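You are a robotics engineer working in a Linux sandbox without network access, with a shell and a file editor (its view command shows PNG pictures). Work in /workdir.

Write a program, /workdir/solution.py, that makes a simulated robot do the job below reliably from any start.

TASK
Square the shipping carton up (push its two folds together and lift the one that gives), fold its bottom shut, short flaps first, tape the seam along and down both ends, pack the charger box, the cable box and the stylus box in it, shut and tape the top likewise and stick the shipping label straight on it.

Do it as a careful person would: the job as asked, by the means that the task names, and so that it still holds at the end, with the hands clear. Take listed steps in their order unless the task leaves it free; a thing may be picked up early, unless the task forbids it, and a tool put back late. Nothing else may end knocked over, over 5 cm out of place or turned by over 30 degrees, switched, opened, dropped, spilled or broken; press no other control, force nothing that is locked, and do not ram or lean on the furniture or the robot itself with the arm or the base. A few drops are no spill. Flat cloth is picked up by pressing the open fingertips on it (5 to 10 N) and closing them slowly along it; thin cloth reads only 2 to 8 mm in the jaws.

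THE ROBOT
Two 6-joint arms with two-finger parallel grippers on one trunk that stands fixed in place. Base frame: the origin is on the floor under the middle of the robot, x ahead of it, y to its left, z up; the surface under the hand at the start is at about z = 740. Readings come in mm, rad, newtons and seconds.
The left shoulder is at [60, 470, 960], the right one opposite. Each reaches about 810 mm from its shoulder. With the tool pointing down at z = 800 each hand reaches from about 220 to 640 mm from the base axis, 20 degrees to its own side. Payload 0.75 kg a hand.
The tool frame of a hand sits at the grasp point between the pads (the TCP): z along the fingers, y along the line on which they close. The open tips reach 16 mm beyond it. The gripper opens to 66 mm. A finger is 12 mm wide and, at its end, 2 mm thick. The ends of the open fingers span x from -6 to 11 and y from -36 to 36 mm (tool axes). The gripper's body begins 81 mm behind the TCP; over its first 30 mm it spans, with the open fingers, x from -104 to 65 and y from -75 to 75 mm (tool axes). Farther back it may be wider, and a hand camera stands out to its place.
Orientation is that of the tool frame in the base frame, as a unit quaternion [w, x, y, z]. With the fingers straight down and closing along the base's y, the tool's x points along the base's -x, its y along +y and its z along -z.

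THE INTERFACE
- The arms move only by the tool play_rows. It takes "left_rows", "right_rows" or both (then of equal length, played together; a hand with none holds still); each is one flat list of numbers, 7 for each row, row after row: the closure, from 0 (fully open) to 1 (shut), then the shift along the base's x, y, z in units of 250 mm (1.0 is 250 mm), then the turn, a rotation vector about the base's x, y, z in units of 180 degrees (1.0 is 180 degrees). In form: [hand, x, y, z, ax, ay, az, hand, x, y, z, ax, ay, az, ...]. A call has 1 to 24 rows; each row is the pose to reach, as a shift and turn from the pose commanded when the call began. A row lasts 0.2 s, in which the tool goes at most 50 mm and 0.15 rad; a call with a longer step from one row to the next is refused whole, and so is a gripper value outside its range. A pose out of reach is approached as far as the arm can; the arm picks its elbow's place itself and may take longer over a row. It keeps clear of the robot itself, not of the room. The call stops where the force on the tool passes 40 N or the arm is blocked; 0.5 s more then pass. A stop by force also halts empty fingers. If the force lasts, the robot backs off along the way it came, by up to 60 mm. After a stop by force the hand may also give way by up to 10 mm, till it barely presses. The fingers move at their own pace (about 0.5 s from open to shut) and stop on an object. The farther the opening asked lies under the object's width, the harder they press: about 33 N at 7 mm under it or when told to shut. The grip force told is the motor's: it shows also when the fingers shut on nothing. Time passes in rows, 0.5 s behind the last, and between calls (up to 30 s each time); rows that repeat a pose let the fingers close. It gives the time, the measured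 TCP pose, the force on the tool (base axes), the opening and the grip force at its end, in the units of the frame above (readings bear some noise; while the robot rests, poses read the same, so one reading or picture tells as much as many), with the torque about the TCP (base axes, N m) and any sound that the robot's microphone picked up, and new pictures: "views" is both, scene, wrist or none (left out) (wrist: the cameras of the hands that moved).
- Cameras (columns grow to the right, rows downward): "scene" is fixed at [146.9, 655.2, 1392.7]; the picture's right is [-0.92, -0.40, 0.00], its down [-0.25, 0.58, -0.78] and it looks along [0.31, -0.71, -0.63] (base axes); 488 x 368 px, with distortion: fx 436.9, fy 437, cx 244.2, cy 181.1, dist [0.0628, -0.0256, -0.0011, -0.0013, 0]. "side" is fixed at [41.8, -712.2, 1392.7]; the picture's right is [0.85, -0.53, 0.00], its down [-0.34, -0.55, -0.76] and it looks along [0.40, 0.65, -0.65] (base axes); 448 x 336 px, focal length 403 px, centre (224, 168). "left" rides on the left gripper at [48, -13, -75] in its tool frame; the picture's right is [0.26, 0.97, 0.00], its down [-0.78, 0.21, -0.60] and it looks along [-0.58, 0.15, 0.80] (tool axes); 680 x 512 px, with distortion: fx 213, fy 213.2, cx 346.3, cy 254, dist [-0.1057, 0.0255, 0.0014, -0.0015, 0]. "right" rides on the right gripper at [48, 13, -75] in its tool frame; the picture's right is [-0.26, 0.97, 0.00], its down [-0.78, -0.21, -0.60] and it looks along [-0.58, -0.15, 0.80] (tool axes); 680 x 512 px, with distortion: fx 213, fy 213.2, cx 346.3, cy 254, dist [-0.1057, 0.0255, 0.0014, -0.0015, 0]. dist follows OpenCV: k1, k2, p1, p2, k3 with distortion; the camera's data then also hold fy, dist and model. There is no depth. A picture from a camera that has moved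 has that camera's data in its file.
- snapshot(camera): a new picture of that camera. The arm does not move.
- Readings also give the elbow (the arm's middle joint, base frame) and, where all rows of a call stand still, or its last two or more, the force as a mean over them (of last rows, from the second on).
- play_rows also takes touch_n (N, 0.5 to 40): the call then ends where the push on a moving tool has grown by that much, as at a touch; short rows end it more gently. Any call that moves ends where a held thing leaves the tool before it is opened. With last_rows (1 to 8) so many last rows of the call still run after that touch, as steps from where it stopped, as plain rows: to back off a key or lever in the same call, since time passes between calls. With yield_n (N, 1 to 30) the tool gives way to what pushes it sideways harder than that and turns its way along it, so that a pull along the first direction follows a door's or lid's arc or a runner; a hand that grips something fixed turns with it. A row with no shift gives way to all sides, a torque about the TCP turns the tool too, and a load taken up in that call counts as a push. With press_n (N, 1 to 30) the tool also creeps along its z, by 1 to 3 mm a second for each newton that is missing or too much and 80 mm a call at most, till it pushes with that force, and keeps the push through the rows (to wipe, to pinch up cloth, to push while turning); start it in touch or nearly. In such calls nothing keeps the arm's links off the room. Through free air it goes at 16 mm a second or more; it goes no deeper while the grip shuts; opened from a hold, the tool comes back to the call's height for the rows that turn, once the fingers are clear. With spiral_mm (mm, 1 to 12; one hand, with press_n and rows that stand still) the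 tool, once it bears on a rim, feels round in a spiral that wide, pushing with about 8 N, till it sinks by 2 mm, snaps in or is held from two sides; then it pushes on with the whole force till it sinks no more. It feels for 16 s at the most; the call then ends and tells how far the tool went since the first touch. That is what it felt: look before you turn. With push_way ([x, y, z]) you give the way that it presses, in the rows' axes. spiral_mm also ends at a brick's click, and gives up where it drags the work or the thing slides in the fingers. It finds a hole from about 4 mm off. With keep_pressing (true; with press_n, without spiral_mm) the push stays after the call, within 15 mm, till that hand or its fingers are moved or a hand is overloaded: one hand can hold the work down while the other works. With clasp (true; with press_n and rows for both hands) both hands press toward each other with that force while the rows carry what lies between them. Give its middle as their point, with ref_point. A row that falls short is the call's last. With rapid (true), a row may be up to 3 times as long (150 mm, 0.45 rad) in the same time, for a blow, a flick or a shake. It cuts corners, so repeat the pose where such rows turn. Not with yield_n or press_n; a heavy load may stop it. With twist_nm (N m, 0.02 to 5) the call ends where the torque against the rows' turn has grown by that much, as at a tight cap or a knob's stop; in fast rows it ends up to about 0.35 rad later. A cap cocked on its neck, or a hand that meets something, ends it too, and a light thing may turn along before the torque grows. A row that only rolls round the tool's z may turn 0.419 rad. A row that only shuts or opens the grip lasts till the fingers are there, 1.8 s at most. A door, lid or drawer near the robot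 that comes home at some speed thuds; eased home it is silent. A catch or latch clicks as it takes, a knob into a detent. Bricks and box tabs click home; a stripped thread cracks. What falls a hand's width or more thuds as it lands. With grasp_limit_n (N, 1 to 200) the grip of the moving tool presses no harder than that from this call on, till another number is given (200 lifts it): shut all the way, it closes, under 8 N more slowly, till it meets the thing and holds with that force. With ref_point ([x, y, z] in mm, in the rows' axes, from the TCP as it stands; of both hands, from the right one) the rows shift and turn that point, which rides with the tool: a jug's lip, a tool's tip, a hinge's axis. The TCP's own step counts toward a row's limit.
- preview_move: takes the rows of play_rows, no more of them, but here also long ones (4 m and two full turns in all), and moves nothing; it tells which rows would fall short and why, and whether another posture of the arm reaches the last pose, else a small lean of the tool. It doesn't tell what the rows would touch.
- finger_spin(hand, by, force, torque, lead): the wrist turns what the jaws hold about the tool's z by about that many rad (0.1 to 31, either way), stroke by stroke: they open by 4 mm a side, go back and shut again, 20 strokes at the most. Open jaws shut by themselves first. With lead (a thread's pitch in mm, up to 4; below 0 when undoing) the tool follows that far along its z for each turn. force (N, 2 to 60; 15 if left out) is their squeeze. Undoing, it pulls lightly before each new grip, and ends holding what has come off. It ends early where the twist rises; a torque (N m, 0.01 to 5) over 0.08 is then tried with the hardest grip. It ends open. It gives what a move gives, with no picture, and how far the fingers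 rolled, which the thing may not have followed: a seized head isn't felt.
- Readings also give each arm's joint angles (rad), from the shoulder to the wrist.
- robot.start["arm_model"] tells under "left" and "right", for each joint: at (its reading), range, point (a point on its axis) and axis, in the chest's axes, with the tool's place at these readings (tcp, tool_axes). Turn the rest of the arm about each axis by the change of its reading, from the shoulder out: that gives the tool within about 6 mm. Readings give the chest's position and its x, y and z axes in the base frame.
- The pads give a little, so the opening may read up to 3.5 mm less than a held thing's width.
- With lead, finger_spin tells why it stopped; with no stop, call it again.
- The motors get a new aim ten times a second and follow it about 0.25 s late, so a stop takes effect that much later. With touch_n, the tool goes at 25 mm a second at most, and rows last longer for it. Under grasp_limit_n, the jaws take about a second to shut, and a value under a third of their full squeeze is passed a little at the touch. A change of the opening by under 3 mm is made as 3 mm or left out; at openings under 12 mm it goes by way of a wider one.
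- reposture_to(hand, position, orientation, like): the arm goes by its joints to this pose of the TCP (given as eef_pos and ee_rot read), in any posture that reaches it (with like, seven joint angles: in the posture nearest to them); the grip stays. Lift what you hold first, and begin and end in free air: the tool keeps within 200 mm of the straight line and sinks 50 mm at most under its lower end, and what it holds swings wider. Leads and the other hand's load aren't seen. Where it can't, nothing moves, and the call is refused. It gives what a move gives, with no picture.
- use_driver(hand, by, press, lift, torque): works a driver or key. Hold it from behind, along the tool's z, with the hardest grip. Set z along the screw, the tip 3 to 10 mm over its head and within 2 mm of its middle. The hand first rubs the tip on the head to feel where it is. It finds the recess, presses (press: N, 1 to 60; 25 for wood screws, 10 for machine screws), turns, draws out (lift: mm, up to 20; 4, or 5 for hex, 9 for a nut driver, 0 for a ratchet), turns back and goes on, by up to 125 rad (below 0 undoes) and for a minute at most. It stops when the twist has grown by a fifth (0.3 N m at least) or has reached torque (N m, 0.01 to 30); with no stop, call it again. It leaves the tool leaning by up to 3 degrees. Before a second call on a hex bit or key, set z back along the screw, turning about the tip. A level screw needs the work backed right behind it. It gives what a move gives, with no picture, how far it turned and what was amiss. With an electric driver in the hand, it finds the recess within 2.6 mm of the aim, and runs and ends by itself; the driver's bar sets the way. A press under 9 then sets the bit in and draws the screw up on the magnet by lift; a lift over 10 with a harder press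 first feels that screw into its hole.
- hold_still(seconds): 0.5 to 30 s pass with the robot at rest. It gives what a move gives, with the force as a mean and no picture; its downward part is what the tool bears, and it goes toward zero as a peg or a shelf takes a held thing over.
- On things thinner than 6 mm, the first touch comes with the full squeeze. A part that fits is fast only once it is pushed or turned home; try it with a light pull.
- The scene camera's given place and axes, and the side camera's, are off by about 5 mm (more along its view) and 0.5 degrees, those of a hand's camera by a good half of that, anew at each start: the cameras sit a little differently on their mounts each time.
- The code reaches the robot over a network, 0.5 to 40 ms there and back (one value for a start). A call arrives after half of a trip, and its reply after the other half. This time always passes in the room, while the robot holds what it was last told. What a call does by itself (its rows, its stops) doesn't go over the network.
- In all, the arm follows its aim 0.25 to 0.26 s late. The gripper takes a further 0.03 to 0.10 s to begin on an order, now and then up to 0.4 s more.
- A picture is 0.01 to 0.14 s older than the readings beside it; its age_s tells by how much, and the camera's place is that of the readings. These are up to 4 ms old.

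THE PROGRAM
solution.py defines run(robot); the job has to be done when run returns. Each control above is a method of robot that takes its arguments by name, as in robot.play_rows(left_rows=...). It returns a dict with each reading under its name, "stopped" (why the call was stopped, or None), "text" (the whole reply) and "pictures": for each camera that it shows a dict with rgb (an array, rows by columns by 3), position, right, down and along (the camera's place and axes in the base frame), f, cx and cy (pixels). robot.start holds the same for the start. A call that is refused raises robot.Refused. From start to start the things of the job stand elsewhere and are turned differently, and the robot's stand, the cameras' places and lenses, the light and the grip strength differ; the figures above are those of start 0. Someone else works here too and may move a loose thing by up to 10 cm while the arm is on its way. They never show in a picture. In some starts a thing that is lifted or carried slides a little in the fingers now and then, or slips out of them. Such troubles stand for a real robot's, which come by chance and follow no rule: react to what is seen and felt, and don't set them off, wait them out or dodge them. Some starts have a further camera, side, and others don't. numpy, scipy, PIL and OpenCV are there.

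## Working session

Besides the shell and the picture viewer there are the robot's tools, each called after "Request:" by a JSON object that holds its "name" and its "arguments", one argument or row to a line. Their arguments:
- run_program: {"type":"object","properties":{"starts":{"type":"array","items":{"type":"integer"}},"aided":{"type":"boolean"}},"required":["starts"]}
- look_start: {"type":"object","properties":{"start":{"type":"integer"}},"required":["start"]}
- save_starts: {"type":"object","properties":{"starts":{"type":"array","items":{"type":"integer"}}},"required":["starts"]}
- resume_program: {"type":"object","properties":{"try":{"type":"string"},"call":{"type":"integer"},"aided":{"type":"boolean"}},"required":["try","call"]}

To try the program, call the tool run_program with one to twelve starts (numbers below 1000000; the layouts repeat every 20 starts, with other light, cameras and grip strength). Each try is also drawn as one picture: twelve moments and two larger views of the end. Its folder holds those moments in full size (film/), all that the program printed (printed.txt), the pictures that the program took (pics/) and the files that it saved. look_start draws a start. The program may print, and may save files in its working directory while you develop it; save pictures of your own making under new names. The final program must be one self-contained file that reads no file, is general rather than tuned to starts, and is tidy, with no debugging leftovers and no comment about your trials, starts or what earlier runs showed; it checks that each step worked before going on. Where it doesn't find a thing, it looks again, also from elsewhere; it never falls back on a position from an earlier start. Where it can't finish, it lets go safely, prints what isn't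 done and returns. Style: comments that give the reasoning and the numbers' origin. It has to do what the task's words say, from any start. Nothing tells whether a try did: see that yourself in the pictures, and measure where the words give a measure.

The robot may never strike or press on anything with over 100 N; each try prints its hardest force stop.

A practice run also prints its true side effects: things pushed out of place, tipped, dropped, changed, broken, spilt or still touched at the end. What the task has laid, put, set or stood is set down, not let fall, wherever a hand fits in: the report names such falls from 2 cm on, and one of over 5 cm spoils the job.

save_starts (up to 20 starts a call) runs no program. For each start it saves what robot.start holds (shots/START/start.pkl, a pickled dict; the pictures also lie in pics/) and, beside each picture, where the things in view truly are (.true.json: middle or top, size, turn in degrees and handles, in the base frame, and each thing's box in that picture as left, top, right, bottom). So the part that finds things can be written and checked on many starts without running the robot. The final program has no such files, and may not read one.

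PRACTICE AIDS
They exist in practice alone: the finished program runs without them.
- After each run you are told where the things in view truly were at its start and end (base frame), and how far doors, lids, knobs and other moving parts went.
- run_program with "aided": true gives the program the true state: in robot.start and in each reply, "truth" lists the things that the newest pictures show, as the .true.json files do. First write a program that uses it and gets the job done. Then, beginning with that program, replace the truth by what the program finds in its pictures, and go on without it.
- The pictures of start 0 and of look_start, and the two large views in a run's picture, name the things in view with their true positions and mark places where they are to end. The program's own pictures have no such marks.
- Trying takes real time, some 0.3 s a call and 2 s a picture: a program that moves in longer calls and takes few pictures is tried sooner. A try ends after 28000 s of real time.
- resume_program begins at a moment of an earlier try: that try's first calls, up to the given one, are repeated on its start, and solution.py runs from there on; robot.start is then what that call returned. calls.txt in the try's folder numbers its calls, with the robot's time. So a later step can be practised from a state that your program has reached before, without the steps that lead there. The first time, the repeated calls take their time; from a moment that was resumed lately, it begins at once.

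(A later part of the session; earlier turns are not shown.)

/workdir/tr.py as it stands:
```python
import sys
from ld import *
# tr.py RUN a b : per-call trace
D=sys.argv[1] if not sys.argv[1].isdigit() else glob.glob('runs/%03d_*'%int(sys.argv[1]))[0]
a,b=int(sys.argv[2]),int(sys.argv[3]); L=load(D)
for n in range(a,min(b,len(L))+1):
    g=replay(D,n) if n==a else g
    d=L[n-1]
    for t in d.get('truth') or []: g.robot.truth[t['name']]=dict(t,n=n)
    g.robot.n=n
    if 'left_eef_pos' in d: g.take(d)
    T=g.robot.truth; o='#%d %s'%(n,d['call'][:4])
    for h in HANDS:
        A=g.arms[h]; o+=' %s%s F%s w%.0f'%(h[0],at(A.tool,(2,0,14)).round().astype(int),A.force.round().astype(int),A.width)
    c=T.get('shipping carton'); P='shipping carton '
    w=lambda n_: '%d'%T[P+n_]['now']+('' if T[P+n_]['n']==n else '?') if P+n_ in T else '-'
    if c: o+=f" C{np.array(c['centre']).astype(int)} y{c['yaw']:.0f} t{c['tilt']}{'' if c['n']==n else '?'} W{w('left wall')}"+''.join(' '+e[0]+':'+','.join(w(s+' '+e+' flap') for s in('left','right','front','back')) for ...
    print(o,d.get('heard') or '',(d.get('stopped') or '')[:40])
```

```bash
cd /workdir && cat /tmp/h.py; for s in 122 142; do python3 /tmp/h.py runs/106_start$s "red tape gun" 100 175 | uniq -f1 | head -12; python3 tr.py runs/106_start$s 133 146 | cut -c1-170; done; for d in runs/10[0-2]_*; do echo -n "$d "; grep -A1 "approach left .* of 16" $d/out.txt | sed -n 2p | cut -c1-40 | tr '\n' ' '; grep -A1 "ready \[" $d/out.txt | sed -n 2p | cut -c1-100; done
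```

```text
import sys,pickle
L=pickle.load(open(sys.argv[1]+'/log.pkl','rb')); name=sys.argv[2]; last=None
for d in L:
    if not int(sys.argv[3])<=d['n']<=int(sys.argv[4]): continue
    for t in d.get('truth') or []:
        if t['name']==name:
            s=(t['centre'],t['yaw'],t.get('tilt'))
            if s!=last: print(d['n'],d.get('call'),s,'L',[round(x) for x in d.get('left_eef_pos',[])],d.get('left_opening'),'R',[round(x) for x in d.get('right_eef_pos',[])],d.get('right_opening'),d.get('stopped') or '',d.get('heard') or '')
            last=s
100 play_rows ([399.0, -586.0, 769.0], 10.0, 0) L [279, 6, 850] 65.9 R [314, -379, 1143] 59.0  
137 play_rows ([400.0, -590.0, 772.0], 7.0, 9) L [390, -83, 751] 0.0 R [387, -462, 785] 65.1  
138 play_rows ([403.0, -591.0, 772.0], 7.0, 9) L [390, -83, 751] 0.0 R [390, -463, 785] 64.9  
139 play_rows ([402.0, -591.0, 772.0], 7.0, 9) L [390, -84, 751] 0.0 R [390, -463, 784] 64.5  
140 play_rows ([404.0, -605.0, 769.0], 6.0, 0) L [390, -84, 751] 0.0 R [379, -460, 773] 65.1  
#133 play l[391 -86 821] F[-6 10  5] w0 r[ 367 -292 1058] F[ 0  0 -1] w66 C[ 382 -208  742] y-91 t0 W2 b:0,0?,0,0 t:0,0?,0,0  
#134 play l[392 -92 742] F[-10  13  12] w0 r[ 367 -292 1058] F[ 0  1 -1] w66 C[ 382 -208  742] y-91 t0 W2 b:0,0?,0,0 t:0,0?,0,0  
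#135 play l[393 -93 742] F[-4  8 10] w0 r[ 383 -453  836] F[2 0 4] w66 C[ 382 -208  742] y-91 t0 W2 b:0,0?,0,0 t:0,0?,0,0  
#136 play l[393 -93 742] F[-3  7  9] w0 r[ 384 -456  836] F[3 0 6] w66 C[ 382 -208  742] y-91 t0 W2 b:0,0?,0,0 t:0,0?,0,0  
#137 play l[393 -94 742] F[-5  8  9] w0 r[ 386 -458  772] F[8 0 1] w65 C[ 382 -208  742] y-91 t0 W2 b:0,0?,0,0 t:0,0?,0,0  
#138 play l[393 -94 742] F[-5  8 10] w0 r[ 389 -459  771] F[8 0 9] w65 C[ 382 -208  742] y-91 t0 W2 b:0,0?,0,0 t:0,0?,0,0  
#139 play l[393 -94 742] F[-4  8  9] w0 r[ 389 -459  771] F[10  0 12] w64 C[ 382 -208  742] y-91 t0 W2 b:0,0?,0,0 t:0,0?,0,0  
#140 play l[393 -94 742] F[-5  8 10] w0 r[ 378 -455  760] F[7 1 4] w65 C[ 382 -208  742] y-91 t0 W2 b:0,0?,0,0 t:0,0?,0,0  
#141 play l[394 -97 742] F[-10  18  12] w0 r[ 378 -449  760] F[ 5 -8  2] w66 C[ 382 -210  742] y-91 t0 W2 b:0,0?,0,0 t:0,0?,0,0  
#142 play l[396 -99 742] F[-10  19  13] w0 r[ 378 -441  759] F[  3 -13   9] w66 C[ 383 -211  742] y-91 t0 W2 b:0,0?,0,0 t:0,0?,0,0  
#143 play l[398 -98 742] F[-9 20 13] w0 r[ 378 -440  759] F[  6 -18   2] w66 C[ 385 -210  742] y-91 t0 W2 b:0,0?,0,0 t:0,0?,0,0  
#144 play l[401 -96 742] F[-7 21 13] w0 r[ 378 -438  759] F[  8 -22   2] w66 C[ 387 -208  742] y-92 t0 W2 b:0,0?,0,0 t:0,0?,0,0  
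#145 play l[405 -94 742] F[-7 22 15] w0 r[ 377 -436  759] F[  7 -25   0] w66 C[ 389 -206  742] y-93 t0 W2 b:0,0?,0,0 t:0,0?,0,0  
#146 play l[400 -99 742] F[-4 11  9] w0 r[ 372 -416  810] F[-2  0 -8] w66 C[ 383 -208  762] y-93 t11 W2 b:0,0?,0,0 t:0,0?,0,0  
102 play_rows ([399.0, -586.0, 769.0], 10.0, 0) L [311, 379, 1120] 39.0 R [316, -379, 1141] 59.0  
139 play_rows ([401.0, -590.0, 772.0], 9.0, 9) L [390, -83, 752] 0.0 R [388, -460, 785] 65.3  
140 play_rows ([406.0, -592.0, 772.0], 9.0, 9) L [390, -84, 752] 0.0 R [392, -463, 784] 65.0  
141 play_rows ([408.0, -601.0, 769.0], 13.0, 0) L [390, -84, 752] 0.0 R [380, -458, 773] 65.5  
#133 play l[ 318  374 1102] F[ 5 -2  3] w0 r[ 367 -291 1057] F[2 2 1] w66 C[ 381 -208  742] y-91 t0 W2 b:0,0?,0,0 t:0,0?,0,0  
#134 play l[389 -89 823] F[-11  15   4] w0 r[ 367 -292 1057] F[2 1 1] w66 C[ 381 -208  742] y-91 t0 W2 b:0,0?,0,0 t:0,0?,0,0  
#135 play l[391 -86 821] F[-10  12   3] w0 r[ 367 -292 1057] F[1 1 0] w66 C[ 381 -208  742] y-91 t0 W2 b:0,0?,0,0 t:0,0?,0,0  
#136 play l[389 -87 822] F[-11  13   2] w0 r[ 367 -292 1057] F[2 1 1] w66 C[ 381 -208  742] y-91 t0 W2 b:0,0?,0,0 t:0,0?,0,0  
#137 play l[390 -93 742] F[-11  18  12] w0 r[ 367 -292 1057] F[1 1 1] w66 C[ 381 -208  742] y-91 t0 W2 b:0,0?,0,0 t:0,0?,0,0  
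#138 play l[390 -94 742] F[-7 13 10] w0 r[ 384 -454  837] F[2 0 4] w66 C[ 381 -208  742] y-91 t0 W2 b:0,0?,0,0 t:0,0?,0,0  
#139 play l[391 -95 742] F[-8 12 11] w0 r[ 386 -456  771] F[ 8 -1 -1] w65 C[ 381 -208  742] y-91 t0 W2 b:0,0?,0,0 t:0,0?,0,0  
#140 play l[391 -95 742] F[-7 12 11] w0 r[ 391 -459  771] F[12 -2  6] w65 C[ 381 -208  742] y-91 t0 W2 b:0,0?,0,0 t:0,0?,0,0  
#141 play l[391 -95 742] F[-7 10 10] w0 r[ 377 -454  760] F[ 9  0 -5] w66 C[ 381 -208  742] y-91 t0 W2 b:0,0?,0,0 t:0,0?,0,0  
#142 play l[391 -95 742] F[-6 10  9] w0 r[ 383 -459  765] F[ 8 -2 -7] w66 C[ 381 -208  742] y-91 t0 W2 b:0,0?,0,0 t:0,0?,0,0  
#143 play l[392 -98 742] F[-12  19  11] w0 r[ 383 -444  765] F[ 9 -2 -6] w66 C[ 381 -209  742] y-91 t0 W2 b:0,0?,0,0 t:0,0?,0,0  
#144 play l[ 393 -100  742] F[-12  21  12] w0 r[ 385 -443  764] F[  9 -10  -6] w66 C[ 382 -210  742] y-91 t0 W2 b:0,0?,0,0 t:0,0?,0,0  
#145 play l[394 -99 742] F[-12  22  12] w0 r[ 387 -442  766] F[  8 -15  -7] w66 C[ 383 -210  743] y-91 t0 W2 b:0,0?,0,0 t:0,0?,0,0  
#146 play l[396 -98 742] F[-11  24  13] w0 r[ 387 -440  768] F[  9 -19  -7] w66 C[ 385 -208  743] y-91 t1 W2 b:0,0?,0,0 t:0,0?,0,0  
runs/100_start39    approach right 0 of 2 gap 81 [-0.2  0 #161  l[360 -50 753] e[ 2 -4  7] F[-3  7 10] w0 r[ 369 -429  778] e[ 1  1 -1] F[11  0 -8] w66 C [ 36
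runs/100_start45    approach right 0 of 2 gap 33 [-0.   0 #147  l[425 -10 752] e[ 2 -3  6] F[-4  7 11] w0 r[ 481 -386  778] e[ 1  0 -1] F[ 9  0 -6] w66 C [ 43
runs/100_start47    approach right 0 of 2 gap 25 [-0.5  0 #173  l[ 369 -168  752] e[ 1 -3  6] F[-4 10  5] w0 r[ 380 -544  778] e[1 0 0] F[ 9 -4 -9] w66 C [ 37
runs/100_start48    approach right 0 of 2 gap 31 [-0.4 -0 #140  l[348 -94 752] e[ 1 -3  6] F[-3  4  6] w0 r[ 294 -469  779] e[0 0 0] F[  8  -2 -10] w66 C [ 33
runs/100_start51    approach right 0 of 2 gap 50 [-0.4  0 #162  l[ 321 -130  752] e[ 1 -3  6] F[-2  7  9] w0 r[ 352 -511  780] e[ 3 -1  1] F[ 8 -4 -8] w66 C [
runs/100_start53    approach right 0 of 2 gap 15 [-0.2  0 #134  l[407 -67 750] e[ 0 -3  5] F[-4  7  8] w0 r[ 430 -445  778] e[ 1  1 -1] F[12 -2 -8] w66 C [ 41
runs/100_start55    approach right 0 of 2 gap 32 [-0.6  0 #158  l[ 373 -155  751] e[ 3 -2  5] F[-5  9  9] w0 r[ 297 -526  780] e[0 0 1] F[ 5 -3 -8] w66 C [ 35
runs/101_start60    approach right 0 of 2 gap 114 [ 0.    #118  l[382   9 752] e[ 2 -3  6] F[-7 11 13] w0 r[ 374 -369  779] e[-1  0  0] F[ 8  2 -8] w66 C [ 37
runs/101_start61    approach right 0 of 2 gap 70 [-0.4  0 #119  l[329 -97 752] e[ 2 -3  6] F[-4  9  9] w0 r[ 321 -477  779] e[0 0 0] F[ 5 -3 -9] w66 C [ 321 -
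runs/101_start62    approach right 0 of 2 gap 18 [-0.2  0 #203  l[354 -76 756] e[-1 -7 11] F[-1  4  6] w0 r[ 375 -450  778] e[0 1 0] F[ 9 -2 -7] w66 C [ 361 -
runs/101_start63    approach right 0 of 2 gap 88 [-0.2  0 #131  l[460 -71 750] e[ 1 -2  4] F[-5  7  8] w0 r[ 390 -446  777] e[ 0  0 -1] F[10 -1 -8] w66 C [ 44
runs/101_start66    approach right 0 of 2 gap 81 [-0.4  0 #141  l[ 414 -135  746] e[3 0 0] F[-7  9  6] w0 r[ 372 -517  780] e[ 0 -1  1] F[10 -4 -8] w66 C [ 40
runs/101_start69    approach right 0 of 2 gap -0 [-0.6  0 #152  l[ 335 -164  750] e[ 1 -3  4] F[-4  9  8] w0 r[ 307 -543  780] e[ 0 -1  1] F[ 5 -4 -8] w66 C [
runs/101_start77    approach right 0 of 2 gap 85 [-0.2  0 #180  l[386 -73 750] e[ 1 -3  4] F[-2  6  8] w0 r[ 461 -444  779] e[-1  0  0] F[ 8 -2 -7] w66 C [ 40
runs/102_start64    approach right 0 of 2 gap 19 [-0.2  0 #154  l[350 -71 756] e[-1 -8 10] F[-2  5  7] w0 r[ 373 -445  779] e[-1 -1  0] F[ 6 -2 -8] w66 C [ 36
runs/102_start66    approach right 0 of 2 gap 86 [-0.4  0 #172  l[ 411 -136  747] e[ 1 -2  2] F[-9 10  8] w0 r[ 364 -517  779] e[ 0 -1  0] F[10 -3 -9] w66 C [
runs/102_start70    approach right 0 of 2 gap 96 [-0.1  0 #192  l[370 -42 758] e[ 4 -7 13] F[-3  6  9] w0 r[ 442 -411  778] e[0 0 0] F[11  1 -7] w66 C [ 385 -
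runs/102_start72    approach right 0 of 2 gap 8 [-0.3  0. #131  l[ 418 -138  750] e[ 0 -1  5] F[-6  9  7] w0 r[ 429 -519  779] e[ 1 -2  0] F[11 -3 -9] w66 C [
runs/102_start74    approach right 0 of 2 gap 12 [ 0.1  0 #120  l[396  26 751] e[ 0 -4  6] F[-4  7  9] w0 r[ 377 -349  780] e[1 1 1] F[ 10   2 -10] w66 C [394
runs/102_start76    approach right 0 of 2 gap 78 [-0.3  0 #161  l[ 452 -111  750] e[ 3 -2  4] F[-6  8  7] w0 r[ 412 -487  780] e[-1  0  1] F[ 8 -2 -8] w66 C [
runs/102_start77    approach right 0 of 2 gap 75 [-0.2  0 #141  l[393 -83 750] e[ 2 -3  4] F[-4  7  8] w0 r[ 463 -457  780] e[ 1 -1  2] F[13 -2 -7] w66 C [ 40
```

```bash
cd /workdir && ls && wc -l src/*.py && cat src/70_form.py
```

```text
cal1.pkl
cal1.py
cal2.py
clean.py
dev.py
ed.py
exp
go
gt.py
hist.py
lay.py
layouts.pkl
ld.py
lint.py
mk.sh
mk20
mkstate.py
mock.py
mont.py
o
oo
ot
pics
pv
runs
sheet.py
shots
solution.py
src
st14.pkl
start0
sv.py
tr.py
v
   171 src/10_geom.py
   339 src/20_motion.py
   215 src/30_view.py
   139 src/40_calibrate.py
    79 src/45_carton.py
   229 src/50_see.py
    76 src/55_see_carton.py
    46 src/56_see_held.py
   170 src/58_sight.py
   208 src/60_boxes.py
   458 src/70_form.py
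   283 src/80_tape.py
   105 src/85_label.py
   198 src/90_run.py
  2716 total


# --------------------------------------------------------- squaring the carton

ASTRIDE = 26        # the jaws' opening round a fold


def lying(flat, angle=90):
    """The carton where the flat one lay, its right wall raised by this angle: its front wall stays on the table."""
    a = np.radians(angle)
    return Carton(flat @ shift(0, WIDE / 2 * (1 - np.cos(a)), BOARD + WIDE / 2 * np.sin(a)) @ turn(EY, -90), angle - 90)


def pin_runs(flat):
    """The left hand's shut tips come down beside the left fold, slide into its notch, and later draw back from it."""
    return [[flat @ tipped(p, heading, dip, roll) for p in ((0, 195, 80), (0, 191, 0.5), (0, 185, 0.5), (0, 226, 18))]
            for heading in (-90, -75, -60, -110) for dip in (42, 46) for roll in (90, -90)]


def right_fold(angle):
    """The right fold's hinge, the right wall raised by this angle.
    From the upright on it is taken 4 mm low, to bear down on it."""
    a, radius = np.radians(angle), np.interp(angle, (70, 90), (150, 146))
    return vec(0, -36 - radius * np.cos(a), 3.7 + radius * np.sin(a))


def scoop(flat, side, angle, inward=0.0, up=0.0):
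    """The right hand's lower fingertip in the right fold's notch."""
    dip = np.interp(angle, (0, 90, 135), (62, 39.5, 66.5))
    return flat @ tipped(right_fold(angle) + (0, inward, up), 90, dip, 90 * side, (4, -33 * side, 16))


def straddle(flat, side, angle, inward=0.0, up=0.0):
    """The right hand's fingertips on both walls of the right fold. In mid-air its notch is too small to be hit."""
    dip = max(angle / 2, 40)
    d, a = np.radians((dip, max(angle, dip)))
    beyond = ASTRIDE * (np.sin(d) + np.cos(d) / np.tan(a)) - BOARD / np.tan(a / 2)
    return flat @ tipped(right_fold(angle) + (0, beyond + inward, BOARD + up), 90, dip, 90 * side, (4, ASTRIDE / 2 * side, 16))


def scoop_runs(flat, start=2, lead=scoop):
    return [[lead(flat, side, start, *((-14, 70) if lead is scoop else (-50, 35)))]
            + [lead(flat, side, angle) for angle in np.linspace(start, 134, 6)] for side in (1, -1)]


def flap_hold(carton, dip, aside, s, side=FAR):
    """The right hand's pinch on a long flap."""
    return (carton.flap(side) @ shift(0, 0, 58) @ turn(EZ, 90 * side) @ turn(EY, dip) @ turn(EX, aside)
            @ aim((0, 0, 0), -EZ, s * EX) @ pose(-vec(*CONTACT)))


def lift_runs(frame, site, skew=0.0, height=STANDING):
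    """The right hand pinches the lying carton's upper flap and stands the carton up, its middle at this height."""
    steps = np.linspace(0, 1, 10)
    way = [blend(frame @ turn(EY, 90), site, s) @ turn(EY, 90 * s - 90) for s in steps]
    # Its lower edge has to slide, and would jam if it were pressed on the table; so it passes up to 8 mm above.
    for step, a in zip(way, steps * np.pi / 2):
        step[2, 3] = TABLE + height * np.sin(a) + (WIDE / 2 + 1) * np.cos(a) + 8 * np.sin(2 * a)
    # The flap has play in the fingers, so the hand leads by 16 degrees to get the carton over its dead centre.
    runs = [[flap_hold(Carton(f, skew), lead, aside, side) for f, lead in zip(way + way[-1:], [16] * 10 + [0])]
            for aside in (-10, 0, 10, 30) for side in (1, -1)]
    return [[run[0] @ shift(0, 0, -45)] + run + [moved(run[-1], 35 * EZ)] for run in runs]


def zones(flat, site):
    """The parts of the table that the squaring and the later work need."""
    return [block(flat, (290, 400, 100)), block(flat, (190, 640, 100)), block(site, (270, 480, 100))]


def drag(job, goal):
    """Slide the flat carton to this place with the right hand's fingertips pressed on its middle."""
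    rig, flat, right = job.rig, job.flat, job.rig.arms["right"]
    holds = [flat @ aim((0, -10, 12.5), turn(EX, lean)[:3, :3] @ -EZ, s * EX) @ shift(0, 0, -16)
             for lean in (0, 20) for s in (1, -1)]
    way = goal[:3, 3] - flat[:3, 3]
    rig.grip({"right": 66})
    hold = holds[rig.approach("right", [[moved(h, 60 * EZ), h, moved(h, way)] for h in holds], ("carton", "table"))]
    # A reading of 16 N is some 10 N of true push.
    for depth in range(-4, 13, 2):
        rig.move({"right": moved(hold, -depth * EZ)}, 60)
        if right.force[2] > 16:
            break
    rig.move({"right": moved(right.goal, way)}, 60)
    rig.move({"right": moved(right.goal, (right.goal - right.tool)[:3, 3] * (1, 1, 0))})
    rig.move({"right": moved(right.tool, 70 * EZ)})
    job.lay_flat(moved(flat, way))


def swivel(job, goal):
    """Turn the flat carton to the goal's heading by a push on an edge, near a corner; False if there is no room for it.
    It turns about a point some 75 mm beyond its middle."""
    rig, flat = job.rig, job.flat
    angle = yaw_of(inv(flat) @ goal)
    mirror, pushes = vec(np.sign(angle), 1, 1), []
    for point, way, centre in (((-131, -150, 4), EX, 75 * EY), ((129, 150, 4), -EX, -75 * EY),
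                               ((100, -186, 4), EY, -110 * EX), ((-100, 186, 4), -EY, 110 * EX)):
        point, way = point * mirror, way * mirror
        turned = [flat @ turn(EZ, a, centre * mirror) for a in np.linspace(0, angle, 4)]
        tips = [at(flat, point - 10 * way)] + [at(frame, point) for frame in turned] + [at(turned[-1], point - 6 * way)]
        if lying_room(job, turned[-1]) > min(lying_room(job, flat) - 3, 0):
            pushes += [(gap(turned[-1], goal)[0], turned[-1], [tipped(tip, heading, dip, roll) for tip in
                                                               [tips[0] + 50 * EZ] + tips + [tips[-1] + 50 * EZ]])
                       for heading, dip in ((0, 88), (30, 70), (70, 70)) for roll in (0, 180)]
    rig.grip({"right": 0})
    for _, end, run in sorted(pushes, key=lambda push: push[0]):
        if rig.rate("right", run, ("carton", "table"))[2] > 5:
            rig.approach("right", [run], ("carton", "table"))
            rig.move({"right": run[1:]}, 60)
            job.lay_flat(end)
            return True
    return False


def open_up(job, start):
    """Push the folds together and lift the right one, from the angle at which the right wall stands. The creases
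    spring back by about 45 degrees, so the wall is taken on to 134 degrees, which is as far as it goes."""
    rig, flat, (left, right) = job.rig, job.flat, job.rig.arms.values()

    def pin(inward, up=-6):
        return flat @ shift(0, -inward, up) @ inv(flat) @ touching

    def tip():
        return at(inv(flat) @ right.tool, (4, -33 * side, 16))

    def apart():
        return np.linalg.norm((at(inv(flat) @ left.tool, (4, 0, 16)) - tip())[1:])

    def squeeze(angle, inward, up=0, until=0):
        """Lead the right hand inward till the folds are that near or it reads 22 N, some 17 of them true.
        The push bends its wrist, which lowers the tip by a fifth of the overlap."""
        for inward in range(inward, 46, 5):
            rig.move({"right": scoop(flat, side, angle, inward, up + inward / 5)}, 40, blocked=True)
            if apart() < until or -right.force @ flat[:3, 1] > 22:
                break
        return inward

    def gives(up):
        """The fold's edge is 7 mm high, and only a push near its hinge starts the walls apart. The tip comes to it from
        below, since a touch from above tips the carton. Gives the overlap that has taken the wall to 23 degrees, or None."""
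        rig.move({"right": [scoop(flat, side, 2, -16, z) for z in (12, -4, up)]}, 50)
        rig.settle("right"); print('   ready', tip()); st()
        rig.move({"left": pin(1), "right": scoop(flat, side, 2, -2, up)}, 40)
        rig.move({"left": pin(4), "right": scoop(flat, side, 2, 6, up)}, 40, blocked=True)
        inward = squeeze(2, 12, up)
        before = apart(); print('   pushed', tip(), 'up %.1f apart %.1f inward %d' % (up, before, inward)); st()
        if before > 360:
            rig.move({"right": [scoop(flat, side, angle, inward - less, 2)
                                for angle, less in ((5, 0), (10, 1), (16, 4), (23, 7))]}, 40)
            # At 23 degrees the folds are 7 mm nearer; a carton that only rose as a plank keeps its length.
            inward = squeeze(23, inward - 7, until=before - 4.5); print('   lifted', tip(), 'apart %.1f inward %d' % (apart(), inward)); st('23')
            if 4 < before - apart() < 10:
                return inward
        rig.move({"left": [pin(1), pin(-6)], "right": [scoop(flat, side, 8, 4), scoop(flat, side, 6, -16)]}, 40)
        return None

    lead, opening = (scoop, 66) if start < 12 else (straddle, ASTRIDE)
    job.carton, job.doubts = lying(flat, start), [lying(flat, angle) for angle in (2, 15, 30, 45, 60, 80)]
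    rig.grip({"left": 0, "right": opening}, grasp_limit_n=FIRM)
    runs = pin_runs(flat)
    _, beside, touching, away = runs[rig.approach("left", runs, ("carton", "flaps", "table"), -3)]
    rig.move({"left": [beside, pin(-6)]})
    side = (1, -1)[rig.approach("right", scoop_runs(flat, start, lead), ("carton", "flaps", "table", "arm"), -3)]
    if lead is straddle:
        overlap = 12
        rig.move({"left": [pin(1), pin(3)], "right": [lead(flat, side, start, -12, 6), lead(flat, side, start, overlap)]}, 40); st('astride')
    elif not (overlap := next(filter(None, map(gives, (0, 2, -2, 4, -4, 1, 6))), None)):
        raise Failed("the fold does not give")
    rig.move({"left": [pin(3)] * 7, "right": [lead(flat, side, *step) for step in
                                              np.linspace((max(start + 5, 30), overlap), (82, 8), 7)]}, 50); st('82')
    # The left hand gets in the wall's way now. The right one bears down enough for the table's friction to take over.
    rig.move({"left": [pin(-2), away, away], "right": [lead(flat, side, angle, 6) for angle in (90, 100, 102)]}, 50); st('free')
    job.set_carton(lying(flat, 102))
    park(rig, "left")
    rig.move({"right": [lead(flat, side, angle, 5) for angle in (110, 120, 128, 134)]}, 50, rest=20); st("134")
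    rig.move({"right": [lead(flat, side, angle, 5) for angle in range(130, 79, -10)] + [lead(flat, side, 75, -50, 30)]}, 70)
    job.set_carton(lying(flat, 82))


def stand_up(job):
    rig = job.rig
    for _ in range(3):
        if job.carton.stands:
            return
        height = TOP if job.carton.turned else STANDING
        park(rig, "left")
        rig.grip({"right": 24})
        # Where the arm is too short for the site, the carton is stood up nearer to its shoulder.
        for site in (job.site, moved(job.site, -50 * EY)):
            runs = lift_runs(job.carton.frame, site, job.carton.skew, height)
            if rig.best("right", runs, ("carton", "flaps"))[2] > 1:
                break
        run = runs[rig.approach("right", runs, ("carton", "flaps"))]
        rig.move({"right": run[1]})
        rig.settle("right")
        rig.grip({"right": 0})
        job.expect(job.carton.moved_to(moved(site, height * EZ)))
        rig.move({"right": run[2:-1]})
        rig.grip({"right": 24})
        rig.move({"right": run[-1]})
        sight_carton(job)
    raise Failed("the carton does not stand")


def true_up(job):
    """The right hand draws the carton to the site by its far flap, and the left one pushes the near wall till the
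    corners are right: friction in the creases keeps the walls wherever they are put, some 12 degrees about square."""
    rig, carton, job.mishap = job.rig, job.carton, False
    far = Carton(moved(job.site, (carton.frame[2, 3] - TABLE) * EZ)).wall(FAR)

    def placed(skew):
        return carton.moved_to(far @ inv(Carton(np.eye(4), skew).wall(FAR)), skew)

    # A carton whose far flap is out of reach is first fetched by its near one.
    for side in (FAR, NEAR):
        runs = [[hold @ shift(0, 0, -50), hold, flap_hold(placed(carton.skew), 0, aside, s, side)]
                for aside in (10, 30, 45) for s in (1, -1) for hold in [flap_hold(carton, 0, aside, s, side)]]
        if rig.best("right", runs, ("carton", "flaps"))[2] > 0:
            break
    rig.grip({"left": 0, "right": 40})
    _, hold, there = runs[rig.approach("right", runs, ("carton", "flaps"))]
    rig.move({"right": hold})
    rig.grip({"right": 0})
    rig.move({"right": there}, 60)
    rig.settle("right")
    job.set_carton(placed(carton.skew))
    if carton.skew < -2 and side == FAR:
        runs = [[tipped(at(placed(skew).wall(LEFT), (BOARD / 2 + 2, 52, 20)), yaw_of(job.site) - 80, dip, roll, (2, 0, 14))
                 for skew in (carton.skew - 14, 1)] for dip in (25, 35, 45) for roll in (0, 90, -90, 180)]
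        clear, square_ = runs[rig.approach("left", runs, ("carton", "flaps"))]
        rig.move({"left": [square_, square_, clear]}, 50)
    rig.grip({"right": 16})
    rig.move({"right": there @ shift(0, 0, -50)})
    job.set_carton(placed(0))


# ------------------------------------------------------------------ the flaps

def push_short_flaps(job):
    """The open tube shears away between slippery fingertips. So each hand pushes with the end of a pad, which grips,
    while its other finger passes over the flap; and both push at once, since a crease is stronger than the table's friction."""
    rig, carton, runs = job.rig, job.carton, {}
    rig.grip({"left": 32, "right": 32})
    job.set_carton(carton, (LEFT, RIGHT))
    for hand, side, dips in (("left", LEFT, (40, 45)), ("right", RIGHT, (60, 70))):
        first = min(carton.flaps[UPPER_FLAPS, side], 0) - 13
        tips = [at(carton.flap(side, angle=a), (BOARD / 2, 0, 58)) for a in np.linspace(first, 98, 14)]
        options = [[tipped(tip, yaw_of(carton.wall(side)) + 180, dip, 90 * s, (2, -16 * s, 16))
                    for tip in [tips[0] + 45 * EZ] + tips] for dip in dips for s in (1, -1)]
        runs[hand] = options[rig.approach(hand, options, ("carton", "flaps", "worked flaps"), -8)]
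    rig.move({hand: run[1:] for hand, run in runs.items()}, 60)
    rig.insist(*HANDS); cs(carton,'pushed',job.carton.turned)
    rig.robot.hold_still(seconds=2)
    rig.move({hand: run[:5:-1] + [moved(run[5], 70 * EZ)] for hand, run in runs.items()})
    carton.flaps[UPPER_FLAPS, [LEFT, RIGHT]] = 52
    job.set_carton(carton)


def pushers(carton, side, angle):
    """Runs in which the fingertips follow a long flap to this angle, on the face that they push. They come down clear of
    its edge, and for a push inward they may brace the carton first."""
    now, inward = carton.flaps[UPPER_FLAPS, side], angle > 0
    # Between the flaps the hands are close together, so the left one turns its camera away from the right one.
    headings, dips, rolls = {(NEAR, True): ((-55, -45), (35, 45), (0, 90, -90, 180)),
                             (FAR, True): ((100, 115, 135), (45, 55, 65), (0, 90, -90, 180)),
                             (NEAR, False): ((-95, -88), (45, 52), (90, 180)),
                             (FAR, False): ((0,), (70, 80, 88), (0, 180))}[side, inward]
    # They push toward the left end, where the left hand reaches and its body clears the short flap.
    face = vec(BOARD / 2 + 2, 45, 55) if inward else vec(-BOARD / 2 - 2, 68, 60)
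    face[1] *= 1 if side == FAR else -1
    tips = [at(carton.flap(side, angle=a), face) for a in np.linspace(min(now, 0) - 15 if inward else now + 14, angle, 14)]
    clear = tips[0] + carton.wall(side)[:3, 0] * inward * max(10, 10 - 0.8 * now)
    # The higher the brace, the less the carton tips. The near flap is still up then, and bears it close to its crease.
    lean, height = (min(now, 0), 16) if side == NEAR and now < 8 else (0, -11)
    brace = at(carton.flap(side, angle=lean), (BOARD / 2 + 5, face[1], height)) if inward else clear
    return [[tipped(tip, yaw_of(carton.frame) + carton.skew + heading, dip, roll, (2, 0, 14))
             for tip in [clear + 45 * EZ, clear, brace] + tips]
            for heading, dip, roll in itertools.product(headings, dips, rolls)]


def ready_pushers(job, angle):
    rig, runs = job.rig, {}
    rig.grip({"left": 0, "right": 46 * (angle < 0)})
    job.set_carton(job.carton, (NEAR, FAR))
    for hand, side in zip(HANDS, (NEAR, FAR)):
        options = pushers(job.carton, side, angle)
        runs[hand] = options[rig.approach(hand, options, ("carton", "worked flaps") + ("flaps", "arm") * (angle > 0), -12)]
    return runs


def open_long_flaps(job, angle):
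    """Bend both long flaps outward at once. Card keeps 58 % of what a fold has beyond 11 degrees."""
    rig, runs = job.rig, ready_pushers(job, angle)
    rig.move({hand: run[1:] for hand, run in runs.items()}, 70); cs(job.carton,'pushed',job.carton.turned)
    rig.robot.hold_still(seconds=2)
    rig.move({hand: run[::-1] for hand, run in runs.items()})
    job.carton.flaps[UPPER_FLAPS, [NEAR, FAR]] = 0.58 * (angle + 11)
    job.set_carton(job.carton)


def shut_long_flaps(job):
    """Fold the long flaps flat one by one, while the other hand braces the carton. False if one jams on a short flap."""
    rig, carton, runs = job.rig, job.carton, ready_pushers(job, 90)
    for hand, other, side in (("right", "left", FAR), ("left", "right", NEAR)):
        rig.move({hand: runs[hand][1:4:2], other: runs[other][1:3]}, 70)
        rig.move({hand: runs[hand][4:11]}, 70); cs(carton,'half',job.carton.turned)
        # Half way the soft wrists lag by some 25 mm. Unless that is made up, the tip slides to the flap's root.
        ways = {hand: runs[hand][10:], other: runs[other][2:3] * 7}
        leads = {h: np.clip((way[0] - rig.arms[h].tool)[:3, 3], -20, 20) for h, way in ways.items()}
        rig.move({h: moved(way[0], leads[h]) for h, way in ways.items()}, 40)
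        lags = [(way[0] - rig.arms[h].tool)[:3, 3] @ carton.frame[:3, 0] for h, way in ways.items()]
        jams = abs(lags[0] - lags[1]) > 18; print('   lags', np.array(lags), leads); cs(carton,'led',job.carton.turned)
        if not jams:
            rig.move({h: [moved(p, s * leads[h]) for p, s in zip(way, np.linspace(1, 0, 7))] for h, way in ways.items()}, 60)
            rig.insist(hand); cs(carton,'pushed',job.carton.turned)
            rig.robot.hold_still(seconds=4)
            carton.flaps[UPPER_FLAPS, side] = 50
        back = runs[hand][9 if jams else -1:2:-1]
        rig.move({hand: back, other: runs[other][2:3] * len(back)})
        if jams:
            break
    rig.move({hand: run[1::-1] for hand, run in runs.items()})
    job.set_carton(carton)
    return not jams


def crease(job, side, opening):
    """Pinch a short flap against its wall from above. Card keeps some 60 % of a fold, and a short flap that
    stands up jams the long ones, so it has to go to about 150 degrees once."""
    rig, carton = job.rig, job.carton
    park(rig, "left")
    start = carton.flaps[UPPER_FLAPS, side] - 15
    # The inner fingertip follows the flap's arc, so that it need not slide; the outer one clears the wall.
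    tips = [at(inv(carton.wall(side)) @ carton.flap(side, angle=a), (BOARD / 2, 0, 50))
            for a in np.linspace(min(start, 60), 140, 8)]
    runs = [[carton.wall(side) @ pose(p) @ turn(EY, -lean) @ aim((0, 0, 0), -EZ, s * EX) @ shift(-2, s * 32, -15)
             for p in [tips[0] + 50 * EZ] + tips] for lean in (0, 10) for s in (1, -1)]
    rig.grip({"right": 62})
    run = runs[rig.approach("right", runs, ("carton", "flaps"))]
    rig.move({"right": run[1:]}, 80); cs(carton,'down',job.carton.turned)
    rig.grip({"right": opening}); cs(carton,'pinched',job.carton.turned)
    rig.robot.hold_still(seconds=12)
    rig.grip({"right": 62})
    rig.move({"right": run[:3:-1] + [moved(run[4], 70 * EZ)]}, 80)
    carton.flaps[UPPER_FLAPS, side] = 90
    job.set_carton(carton)


def astray(job):
    """Is the carton skew, or too far from the site for the hands? After a mishap it is taken to be."""
    off = inv(job.site) @ job.carton.frame
    return job.mishap or job.carton.skew < -3.5 or np.hypot(*off[:2, 3]) > 20 or abs(yaw_of(off)) > 6


def fold_shut(job):
    """Short flaps first, then the long ones, which stay half shut. Over the boxes the short ones have less room to swing."""
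    opening, in_way = dict.fromkeys((LEFT, RIGHT), 25 if job.carton.turned else 21), set()
    for _ in range(16):
        flaps = job.carton.flaps[UPPER_FLAPS]
        side = min((LEFT, RIGHT), key=lambda k: flaps[k] - 30 * (k in in_way))
        if min(flaps[NEAR], flaps[FAR]) > 40 and flaps[side] > 70:
            return
        if astray(job):
            true_up(job)
        elif flaps[side] >= 85 and not in_way:
            if not shut_long_flaps(job):
                in_way = {LEFT, RIGHT}
        elif max(flaps[NEAR], flaps[FAR]) > 5:
            open_long_flaps(job, -35)
        elif flaps[side] < 35:
            push_short_flaps(job)
        else:
            crease(job, side, opening[side])
            opening[side] = max(opening[side] - 6, 13)
            in_way.discard(side)
        sight_carton(job)
    raise Failed("the flaps are not folded in")


def splay(job):
    """Bend the long flaps outward, since the hand's body is as wide as the carton."""
    for angle in (-54, -58, -62, -66, -70, -70):
        if job.carton.flaps[UPPER_FLAPS, [NEAR, FAR]].max() < -17:
            return
        if astray(job):
            true_up(job)
        else:
            open_long_flaps(job, angle)
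        sight_carton(job)
    raise Failed("the long flaps do not stay open")


# ------------------------------------------------------------ turning it over

def pin_down(job, point, headings=(-25, -45, -65)):
    """The left hand's shut tips press on this point of the carton's frame, so that the table's friction holds it.
    The wrist is the softer the flatter the hand lies; these overlaps make about 15 N."""
    rig, point = job.rig, at(job.carton.frame, point)
    runs = [[tipped(point + z * EZ, heading, dip, roll) for z in (50, -overlap)]
            for heading in headings for dip, overlap in ((35, 30), (45, 24), (55, 17)) for roll in (0, 90)]
    rig.grip({"left": 0})
    rig.move({"left": runs[rig.approach("left", runs, ("carton", "flaps"), -5)][1]}, 60)


def lift_off(job, hand):
    job.rig.move({hand: moved(job.rig.arms[hand].goal, 90 * EZ)})


def let_go(job):
    lift_off(job, "left")
    park(job.rig, "left")


def tipping_runs(carton, end):
    """The right hand pinches the near lower flap by its right end and lays the carton on its far wall."""
    way = [blend(carton.frame, end, s) for s in np.linspace(0, 1, 10)]
    for step, a in zip(way, np.linspace(0, np.pi / 2, 10)):
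        step[2, 3] = TABLE + STANDING * np.cos(a) + (WIDE / 2 + BOARD) * np.sin(a)
    runs = [[step @ tipped((-(WIDE + BOARD) / 2, 17 - LONG / 2, 32 - STANDING), 90, dip, 0, CONTACT) for step in way]
            for dip in (30, 35, 40)]
    return [[run[0] @ shift(0, 0, -45)] + run + [run[-1] @ shift(0, 0, -45)] for run in runs]


def lay_down(job):
    """Only the fingers' pads hold card; their tips slide on it. So the carton is turned by a flap, in two quarter
    turns. The inner finger has to push the short flap aside, and the left hand holds the carton while it goes in and out."""
    rig = job.rig
    pin_down(job, (-58, 75, TOP))
    # The press may have shifted it; but the hand hides much, so the earlier sighting may have to do.
    with contextlib.suppress(Failed):
        sight_carton(job, ["right"])
    # Turned a little to the right, the lying carton offers its flap where the wrist clears the shoulder.
    end = moved(job.site, vec(55, 0, WIDE / 2 + BOARD)) @ turn(EZ, -15) @ turn(EY, 90)
    runs = tipping_runs(job.carton, end)
    rig.grip({"right": 24})
    run = runs[rig.approach("right", runs, ("carton", "flaps"))]
    rig.move({"right": run[1]}, 40)
    rig.insist("right"); cs(job.carton,'in')
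    rig.grip({"right": 0}); cs(job.carton,'pinched')
    let_go(job)
    carton = Carton(end @ turn(EY, 180), -job.carton.skew)
    carton.flaps[LOWER_FLAPS] = 90
    job.expect(carton)
    rig.move({"right": run[2:-1]}, 70); st('tip')
    pin_down(job, (WIDE / 2 + BOARD, 85, 0)); st('pinned')
    rig.grip({"right": 14}); st('open')
    rig.move({"right": run[-1]}, 60); st('out')
    let_go(job)


def turn_over(job):
    for _ in range(3):
        if job.carton.turned:
            # On its shut bottom it needs less of a margin than on the edges of its flaps.
            job.set_site(98)
            return stand_up(job)
        lay_down(job)
        sight_carton(job)
    raise Failed("the carton does not tip over")
```

```bash
cd /workdir && cat src/90_run.py && cat go mk20 clean.py
```

```text
# -------------------------------------------------------------- the whole job

BOXES = {"stylus box": (160, 32, 22), "cable box": (96, 45, 24), "charger box": (80, 52, 36)}   # in packing order


class Box:
    def __init__(self, name):
        self.name, self.size, self.frame, self.packed = name, BOXES[name], None, False

    def balls(self, frame):
        length, width, _ = self.size
        return np.c_[at(frame, np.outer(np.linspace(width - length, length - width, 5) / 2, EX)), np.full(5, width / 2)]


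class Job:
    """What is known of the things on the table; it keeps the arms' obstacles in step."""

    def __init__(self, rig):
        self.rig = rig
        self.boxes = {name: Box(name) for name in BOXES}
        self.label = None
        self.carton = None          # till the flat carton is opened
        self.doubts = []            # how else the carton may stand, till it is seen again
        self.mishap = False

    def set_site(self, inset):
        """The site is where both hands reach the standing carton best, but at least this far in from the table's edge."""
        self.site = flat_pose(max(385, self.front + inset), -212, 10)

    def put(self, box, frame):
        box.frame = frame
        self.rig.things[box.name] = [block(frame, box.size)]

    def put_inside(self, box):
        box.packed = True
        self.rig.things.pop(box.name, None)

    def put_gun(self, frame):
        self.gun = frame
        roll_ = [block(frame @ shift(38, 10, 0) @ turn(EZ, yaw), (106, 44, 58)) for yaw in (0, 45, 90, 135)]
        self.rig.things["gun"] = roll_ + [block(frame, (130, 45, 58), (90, -37, 0)), block(frame, (200, 24, 34), (-53, -17.5, 0))]

    def put_label(self, frame):
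        self.label = frame
        # Its glue takes hold of anything that brushes it, so it gets a margin, and nothing may pass under its free end.
        self.rig.things["label"] = [block(frame, (LABEL[0] + 14, LABEL[1] + 14, 82), (0, 0, -34))]
        self.rig.things["feeder"] = [block(frame, (118, 120, 75), (26, 0, -37.5))]

    def put_leaflet(self, frame):
        self.rig.things["leaflet"] = [block(frame @ shift(0, s * 48, 133) @ turn(EX, s * 20), (420, 4, 282)) for s in (-1, 1)]

    def lay_flat(self, frame):
        self.flat = frame
        self.rig.things.update({"carton": [block(frame, (254, 370, 24))], "flaps": [], "worked flaps": []})

    def set_carton(self, carton, worked=()):
        self.carton = carton
        blocks = carton.blocks()
        self.rig.things["carton"] = blocks[:4] + blocks[8:]
        self.rig.things["flaps"] = [blocks[4 + k] for k in range(4) if k not in worked]
        self.rig.things["worked flaps"] = [blocks[4 + k] for k in worked]

    def expect(self, carton):
        self.doubts.append(self.carton)
        self.set_carton(carton)


def lying_room(job, flat):
    """The least gap that the flat carton has here. Its near flaps may overhang the table, but not its walls."""
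    corners = at(flat, [(x, y, 10) for x in (-117, 0, 117) for y in (-175, -60, 60, 175)])
    return min(clearance(np.c_[corners, np.full(12, 10)], job.rig.blocks(("carton", "table", *BOXES))),
               corners[:, 0].min() - job.front + 55)


def squaring_room(job, flat):
    """The least gap that the hands and the carton have while it is squared here and stood up at the site."""
    rig, skip = job.rig, ("carton", "table", "arm", *BOXES)
    swing = at(flat, [(x, y, z) for x in (-117, 117) for y in (-35, 100, 185, 280) for z in (60, 110, 150)])
    room = min(lying_room(job, flat), clearance(np.c_[swing, np.full(len(swing), 10)], rig.blocks(skip)))
    for hand, runs, opening in (("left", pin_runs, 0), ("right", scoop_runs, 66),
                                ("right", lambda f: lift_runs(lying(f).frame, job.site, -8), 24)):
        room = min(room, rig.best(hand, runs(flat), skip, opening)[2]) if room > 0 else room
    return room


def plan(job):
    """Choose the place where the carton is squared: the nearest one that has room even if the carton misses it
    by 6 mm and 2 degrees. The carton has to lie about straight, since a stretched arm is too soft."""
    job.set_site(110)
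    if abs(yaw_of(job.flat)) < 13 and (room := squaring_room(job, job.flat)) > 2:
        return room, job.flat
    places = [flat_pose(x, y, yaw) for x in range(300, 460, 10) for y in range(-390, -150, 20)
              for yaw in (-10, 0, 10, np.clip(yaw_of(job.flat), -10, 10))]
    best = (-8, None)
    for place in sorted(places, key=lambda f: np.dot(gap(f, job.flat), (1, 150))):
        room = np.inf
        for miss in ((-6, 0, 2), (6, 0, -2), (6, 0, 2), (-6, 0, -2)):
            room = min(room, squaring_room(job, place @ flat_pose(*miss, 0))) if room > best[0] else room
        best = max(best, (room, place), key=lambda b: b[0])
        if best[0] > 2:
            break
    if best[1] is None:
        raise Failed("no room to square the carton")
    return best


def make_room(job):
    room, place = plan(job)
    print('site', job.site[:2, 3], 'flat', job.flat[:2, 3], yaw_of(job.flat), 'place', place[:2, 3], yaw_of(place), room)
    clear_away(job, zones(place, job.site) + zones(job.flat, job.site)[:1])
    for attempt in range(10):
        sight_flat(job); print('   flat', job.flat[:2, 3], round(yaw_of(job.flat), 1))
        if squaring_room(job, job.flat) > np.clip(room, -1, 2) - 1 and (abs(yaw_of(job.flat)) < 14 or attempt > 4):
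            return clear_away(job, zones(job.flat, job.site))
        if not (gap(job.flat, place)[1] > 0.04 and swivel(job, place)):
            drag(job, place)
    raise Failed("the flat carton did not come to its place")


def square(job):
    """The carton's walls spring back, so they have to rest at 70 degrees at least."""
    for _ in range(4):
        angle = 90 + job.carton.skew if job.carton else 0
        if angle > 70:
            return
        if job.carton:
            flat = job.carton.frame @ inv(lying(np.eye(4), angle).frame)
            job.flat = flat_pose(*flat[:2, 3], yaw_of(flat))
        if angle < 12:
            job.carton = None
            job.lay_flat(job.flat)
            make_room(job)
        else:
            clear_away(job, zones(job.flat, job.site))
        open_up(job, angle if job.carton else 2)
        sight_carton(job)
    raise Failed("the carton does not stay open")


def back_off(job):
    """After a mishap the gun goes back to its place, and the hands let go and draw back the way they point."""
    rig = job.rig
    for hand, arm in reversed(rig.arms.items()):
        with contextlib.suppress(Failed, rig.robot.Refused):
            if len(arm.load) == len(GUN_BALLS) and arm.width > 12:
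                rig.line({hand: moved(arm.goal, vec(0, -40, max(TABLE + 420 - arm.goal[2, 3], 0)))})
                return_gun(job)
        with contextlib.suppress(Failed, rig.robot.Refused):
            arm.load = NO_LOAD
            rig.grip({hand: min(arm.width + 14, 66)}, grasp_limit_n=FIRM)
            if arm.goal[2, 3] < TABLE + 280:
                rig.line({hand: arm.goal @ shift(0, 0, -55)})
                rig.line({hand: moved(arm.goal, 50 * EZ)})
    for doubt in job.doubts:
        rig.things["carton"] += doubt.blocks()
    for hand in HANDS:
        with contextlib.suppress(Failed, rig.robot.Refused):
            park(rig, hand)
    if job.carton and "gun" not in rig.things:
        with contextlib.suppress(Failed, rig.robot.Refused):
            seek_gun(job)


def finish(job):
    for hand in HANDS:
        park(job.rig, hand)


STEPS = [("finding the things", survey), ("squaring the carton", square), ("standing it up", stand_up),
         ("folding the bottom shut", fold_shut), ("taping the bottom", tape), ("turning it over", turn_over),
         ("opening the top", splay), ("packing", pack), ("folding the top shut", fold_shut), ("taping the top", tape),
         ("labelling", stick_label), ("clearing the hands", finish)]


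def work_at(job, name, step, attempts=7):
    """Each step goes on from what the cameras show, so after a mishap it is simply begun again."""
    for attempt in range(attempts):
        job.mishap = attempt % 2 == 1
        try:
            if attempt and job.carton:
                sight_carton(job)
            step(job)
            return True
        except Exception as trouble:
            print("Trouble with %s: %s." % (name, trouble))
            back_off(job)
    return False


def run(robot):
    job = Job(Rig(robot))
    for k, step in enumerate(STEPS):
        if not work_at(job, *step):
            print("Not done: " + ", ".join(name for name, _ in STEPS[k:-1]) + ".")
            return
    print("The carton is packed, taped and labelled.")
#!/bin/bash
# go LAST [state.pkl] : build the pipeline (steps < LAST) with the logging harness (real perception)
cd /workdir
{ cat src/*.py exp/h.py exp/go.py exp/chk.py $MORE; echo "LAST=$1"; python3 -c "
import sys
print('STATE=',repr(open(sys.argv[1],'rb').read()) if len(sys.argv)>1 else None)" $2; } > solution.py
python3 -m py_compile solution.py && rm -rf __pycache__
#!/bin/bash
cd /workdir; export OMP_NUM_THREADS=1 OPENBLAS_NUM_THREADS=1
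python3 mock.py 0 1 2 3 4 5 6 7 8 9 > /tmp/m1.txt 2>&1 & sleep 1; python3 mock.py 10 11 12 13 14 15 16 17 18 19 > /tmp/m2.txt 2>&1; wait; cat /tmp/m1.txt /tmp/m2.txt | cut -c1-250
"build the production file from src/ without the logging"
import glob,re,ast,sys
s=''.join(open(f).read() for f in sorted(glob.glob('/workdir/src/*.py')))
DBG=r'''(?:print\(['"]   |print\('site'|print\(len\(views\)|st\(|cs\(|watch_gun\(|watch_label\()'''
out=[]
for l in s.split('\n'):
    if re.match(r'\s*'+DBG,l): continue
    out.append(re.sub(r'; '+DBG+'.*$','',l))
s='\n'.join(out).lstrip('\n'); ast.parse(s)
open(sys.argv[1] if len(sys.argv)>1 else '/workdir/solution.py','w').write(s)
print(len(out),'lines; prints:',[l.strip()[:60] for l in out if 'print(' in l],'long:',sum(len(l)>130 for l in out))
```

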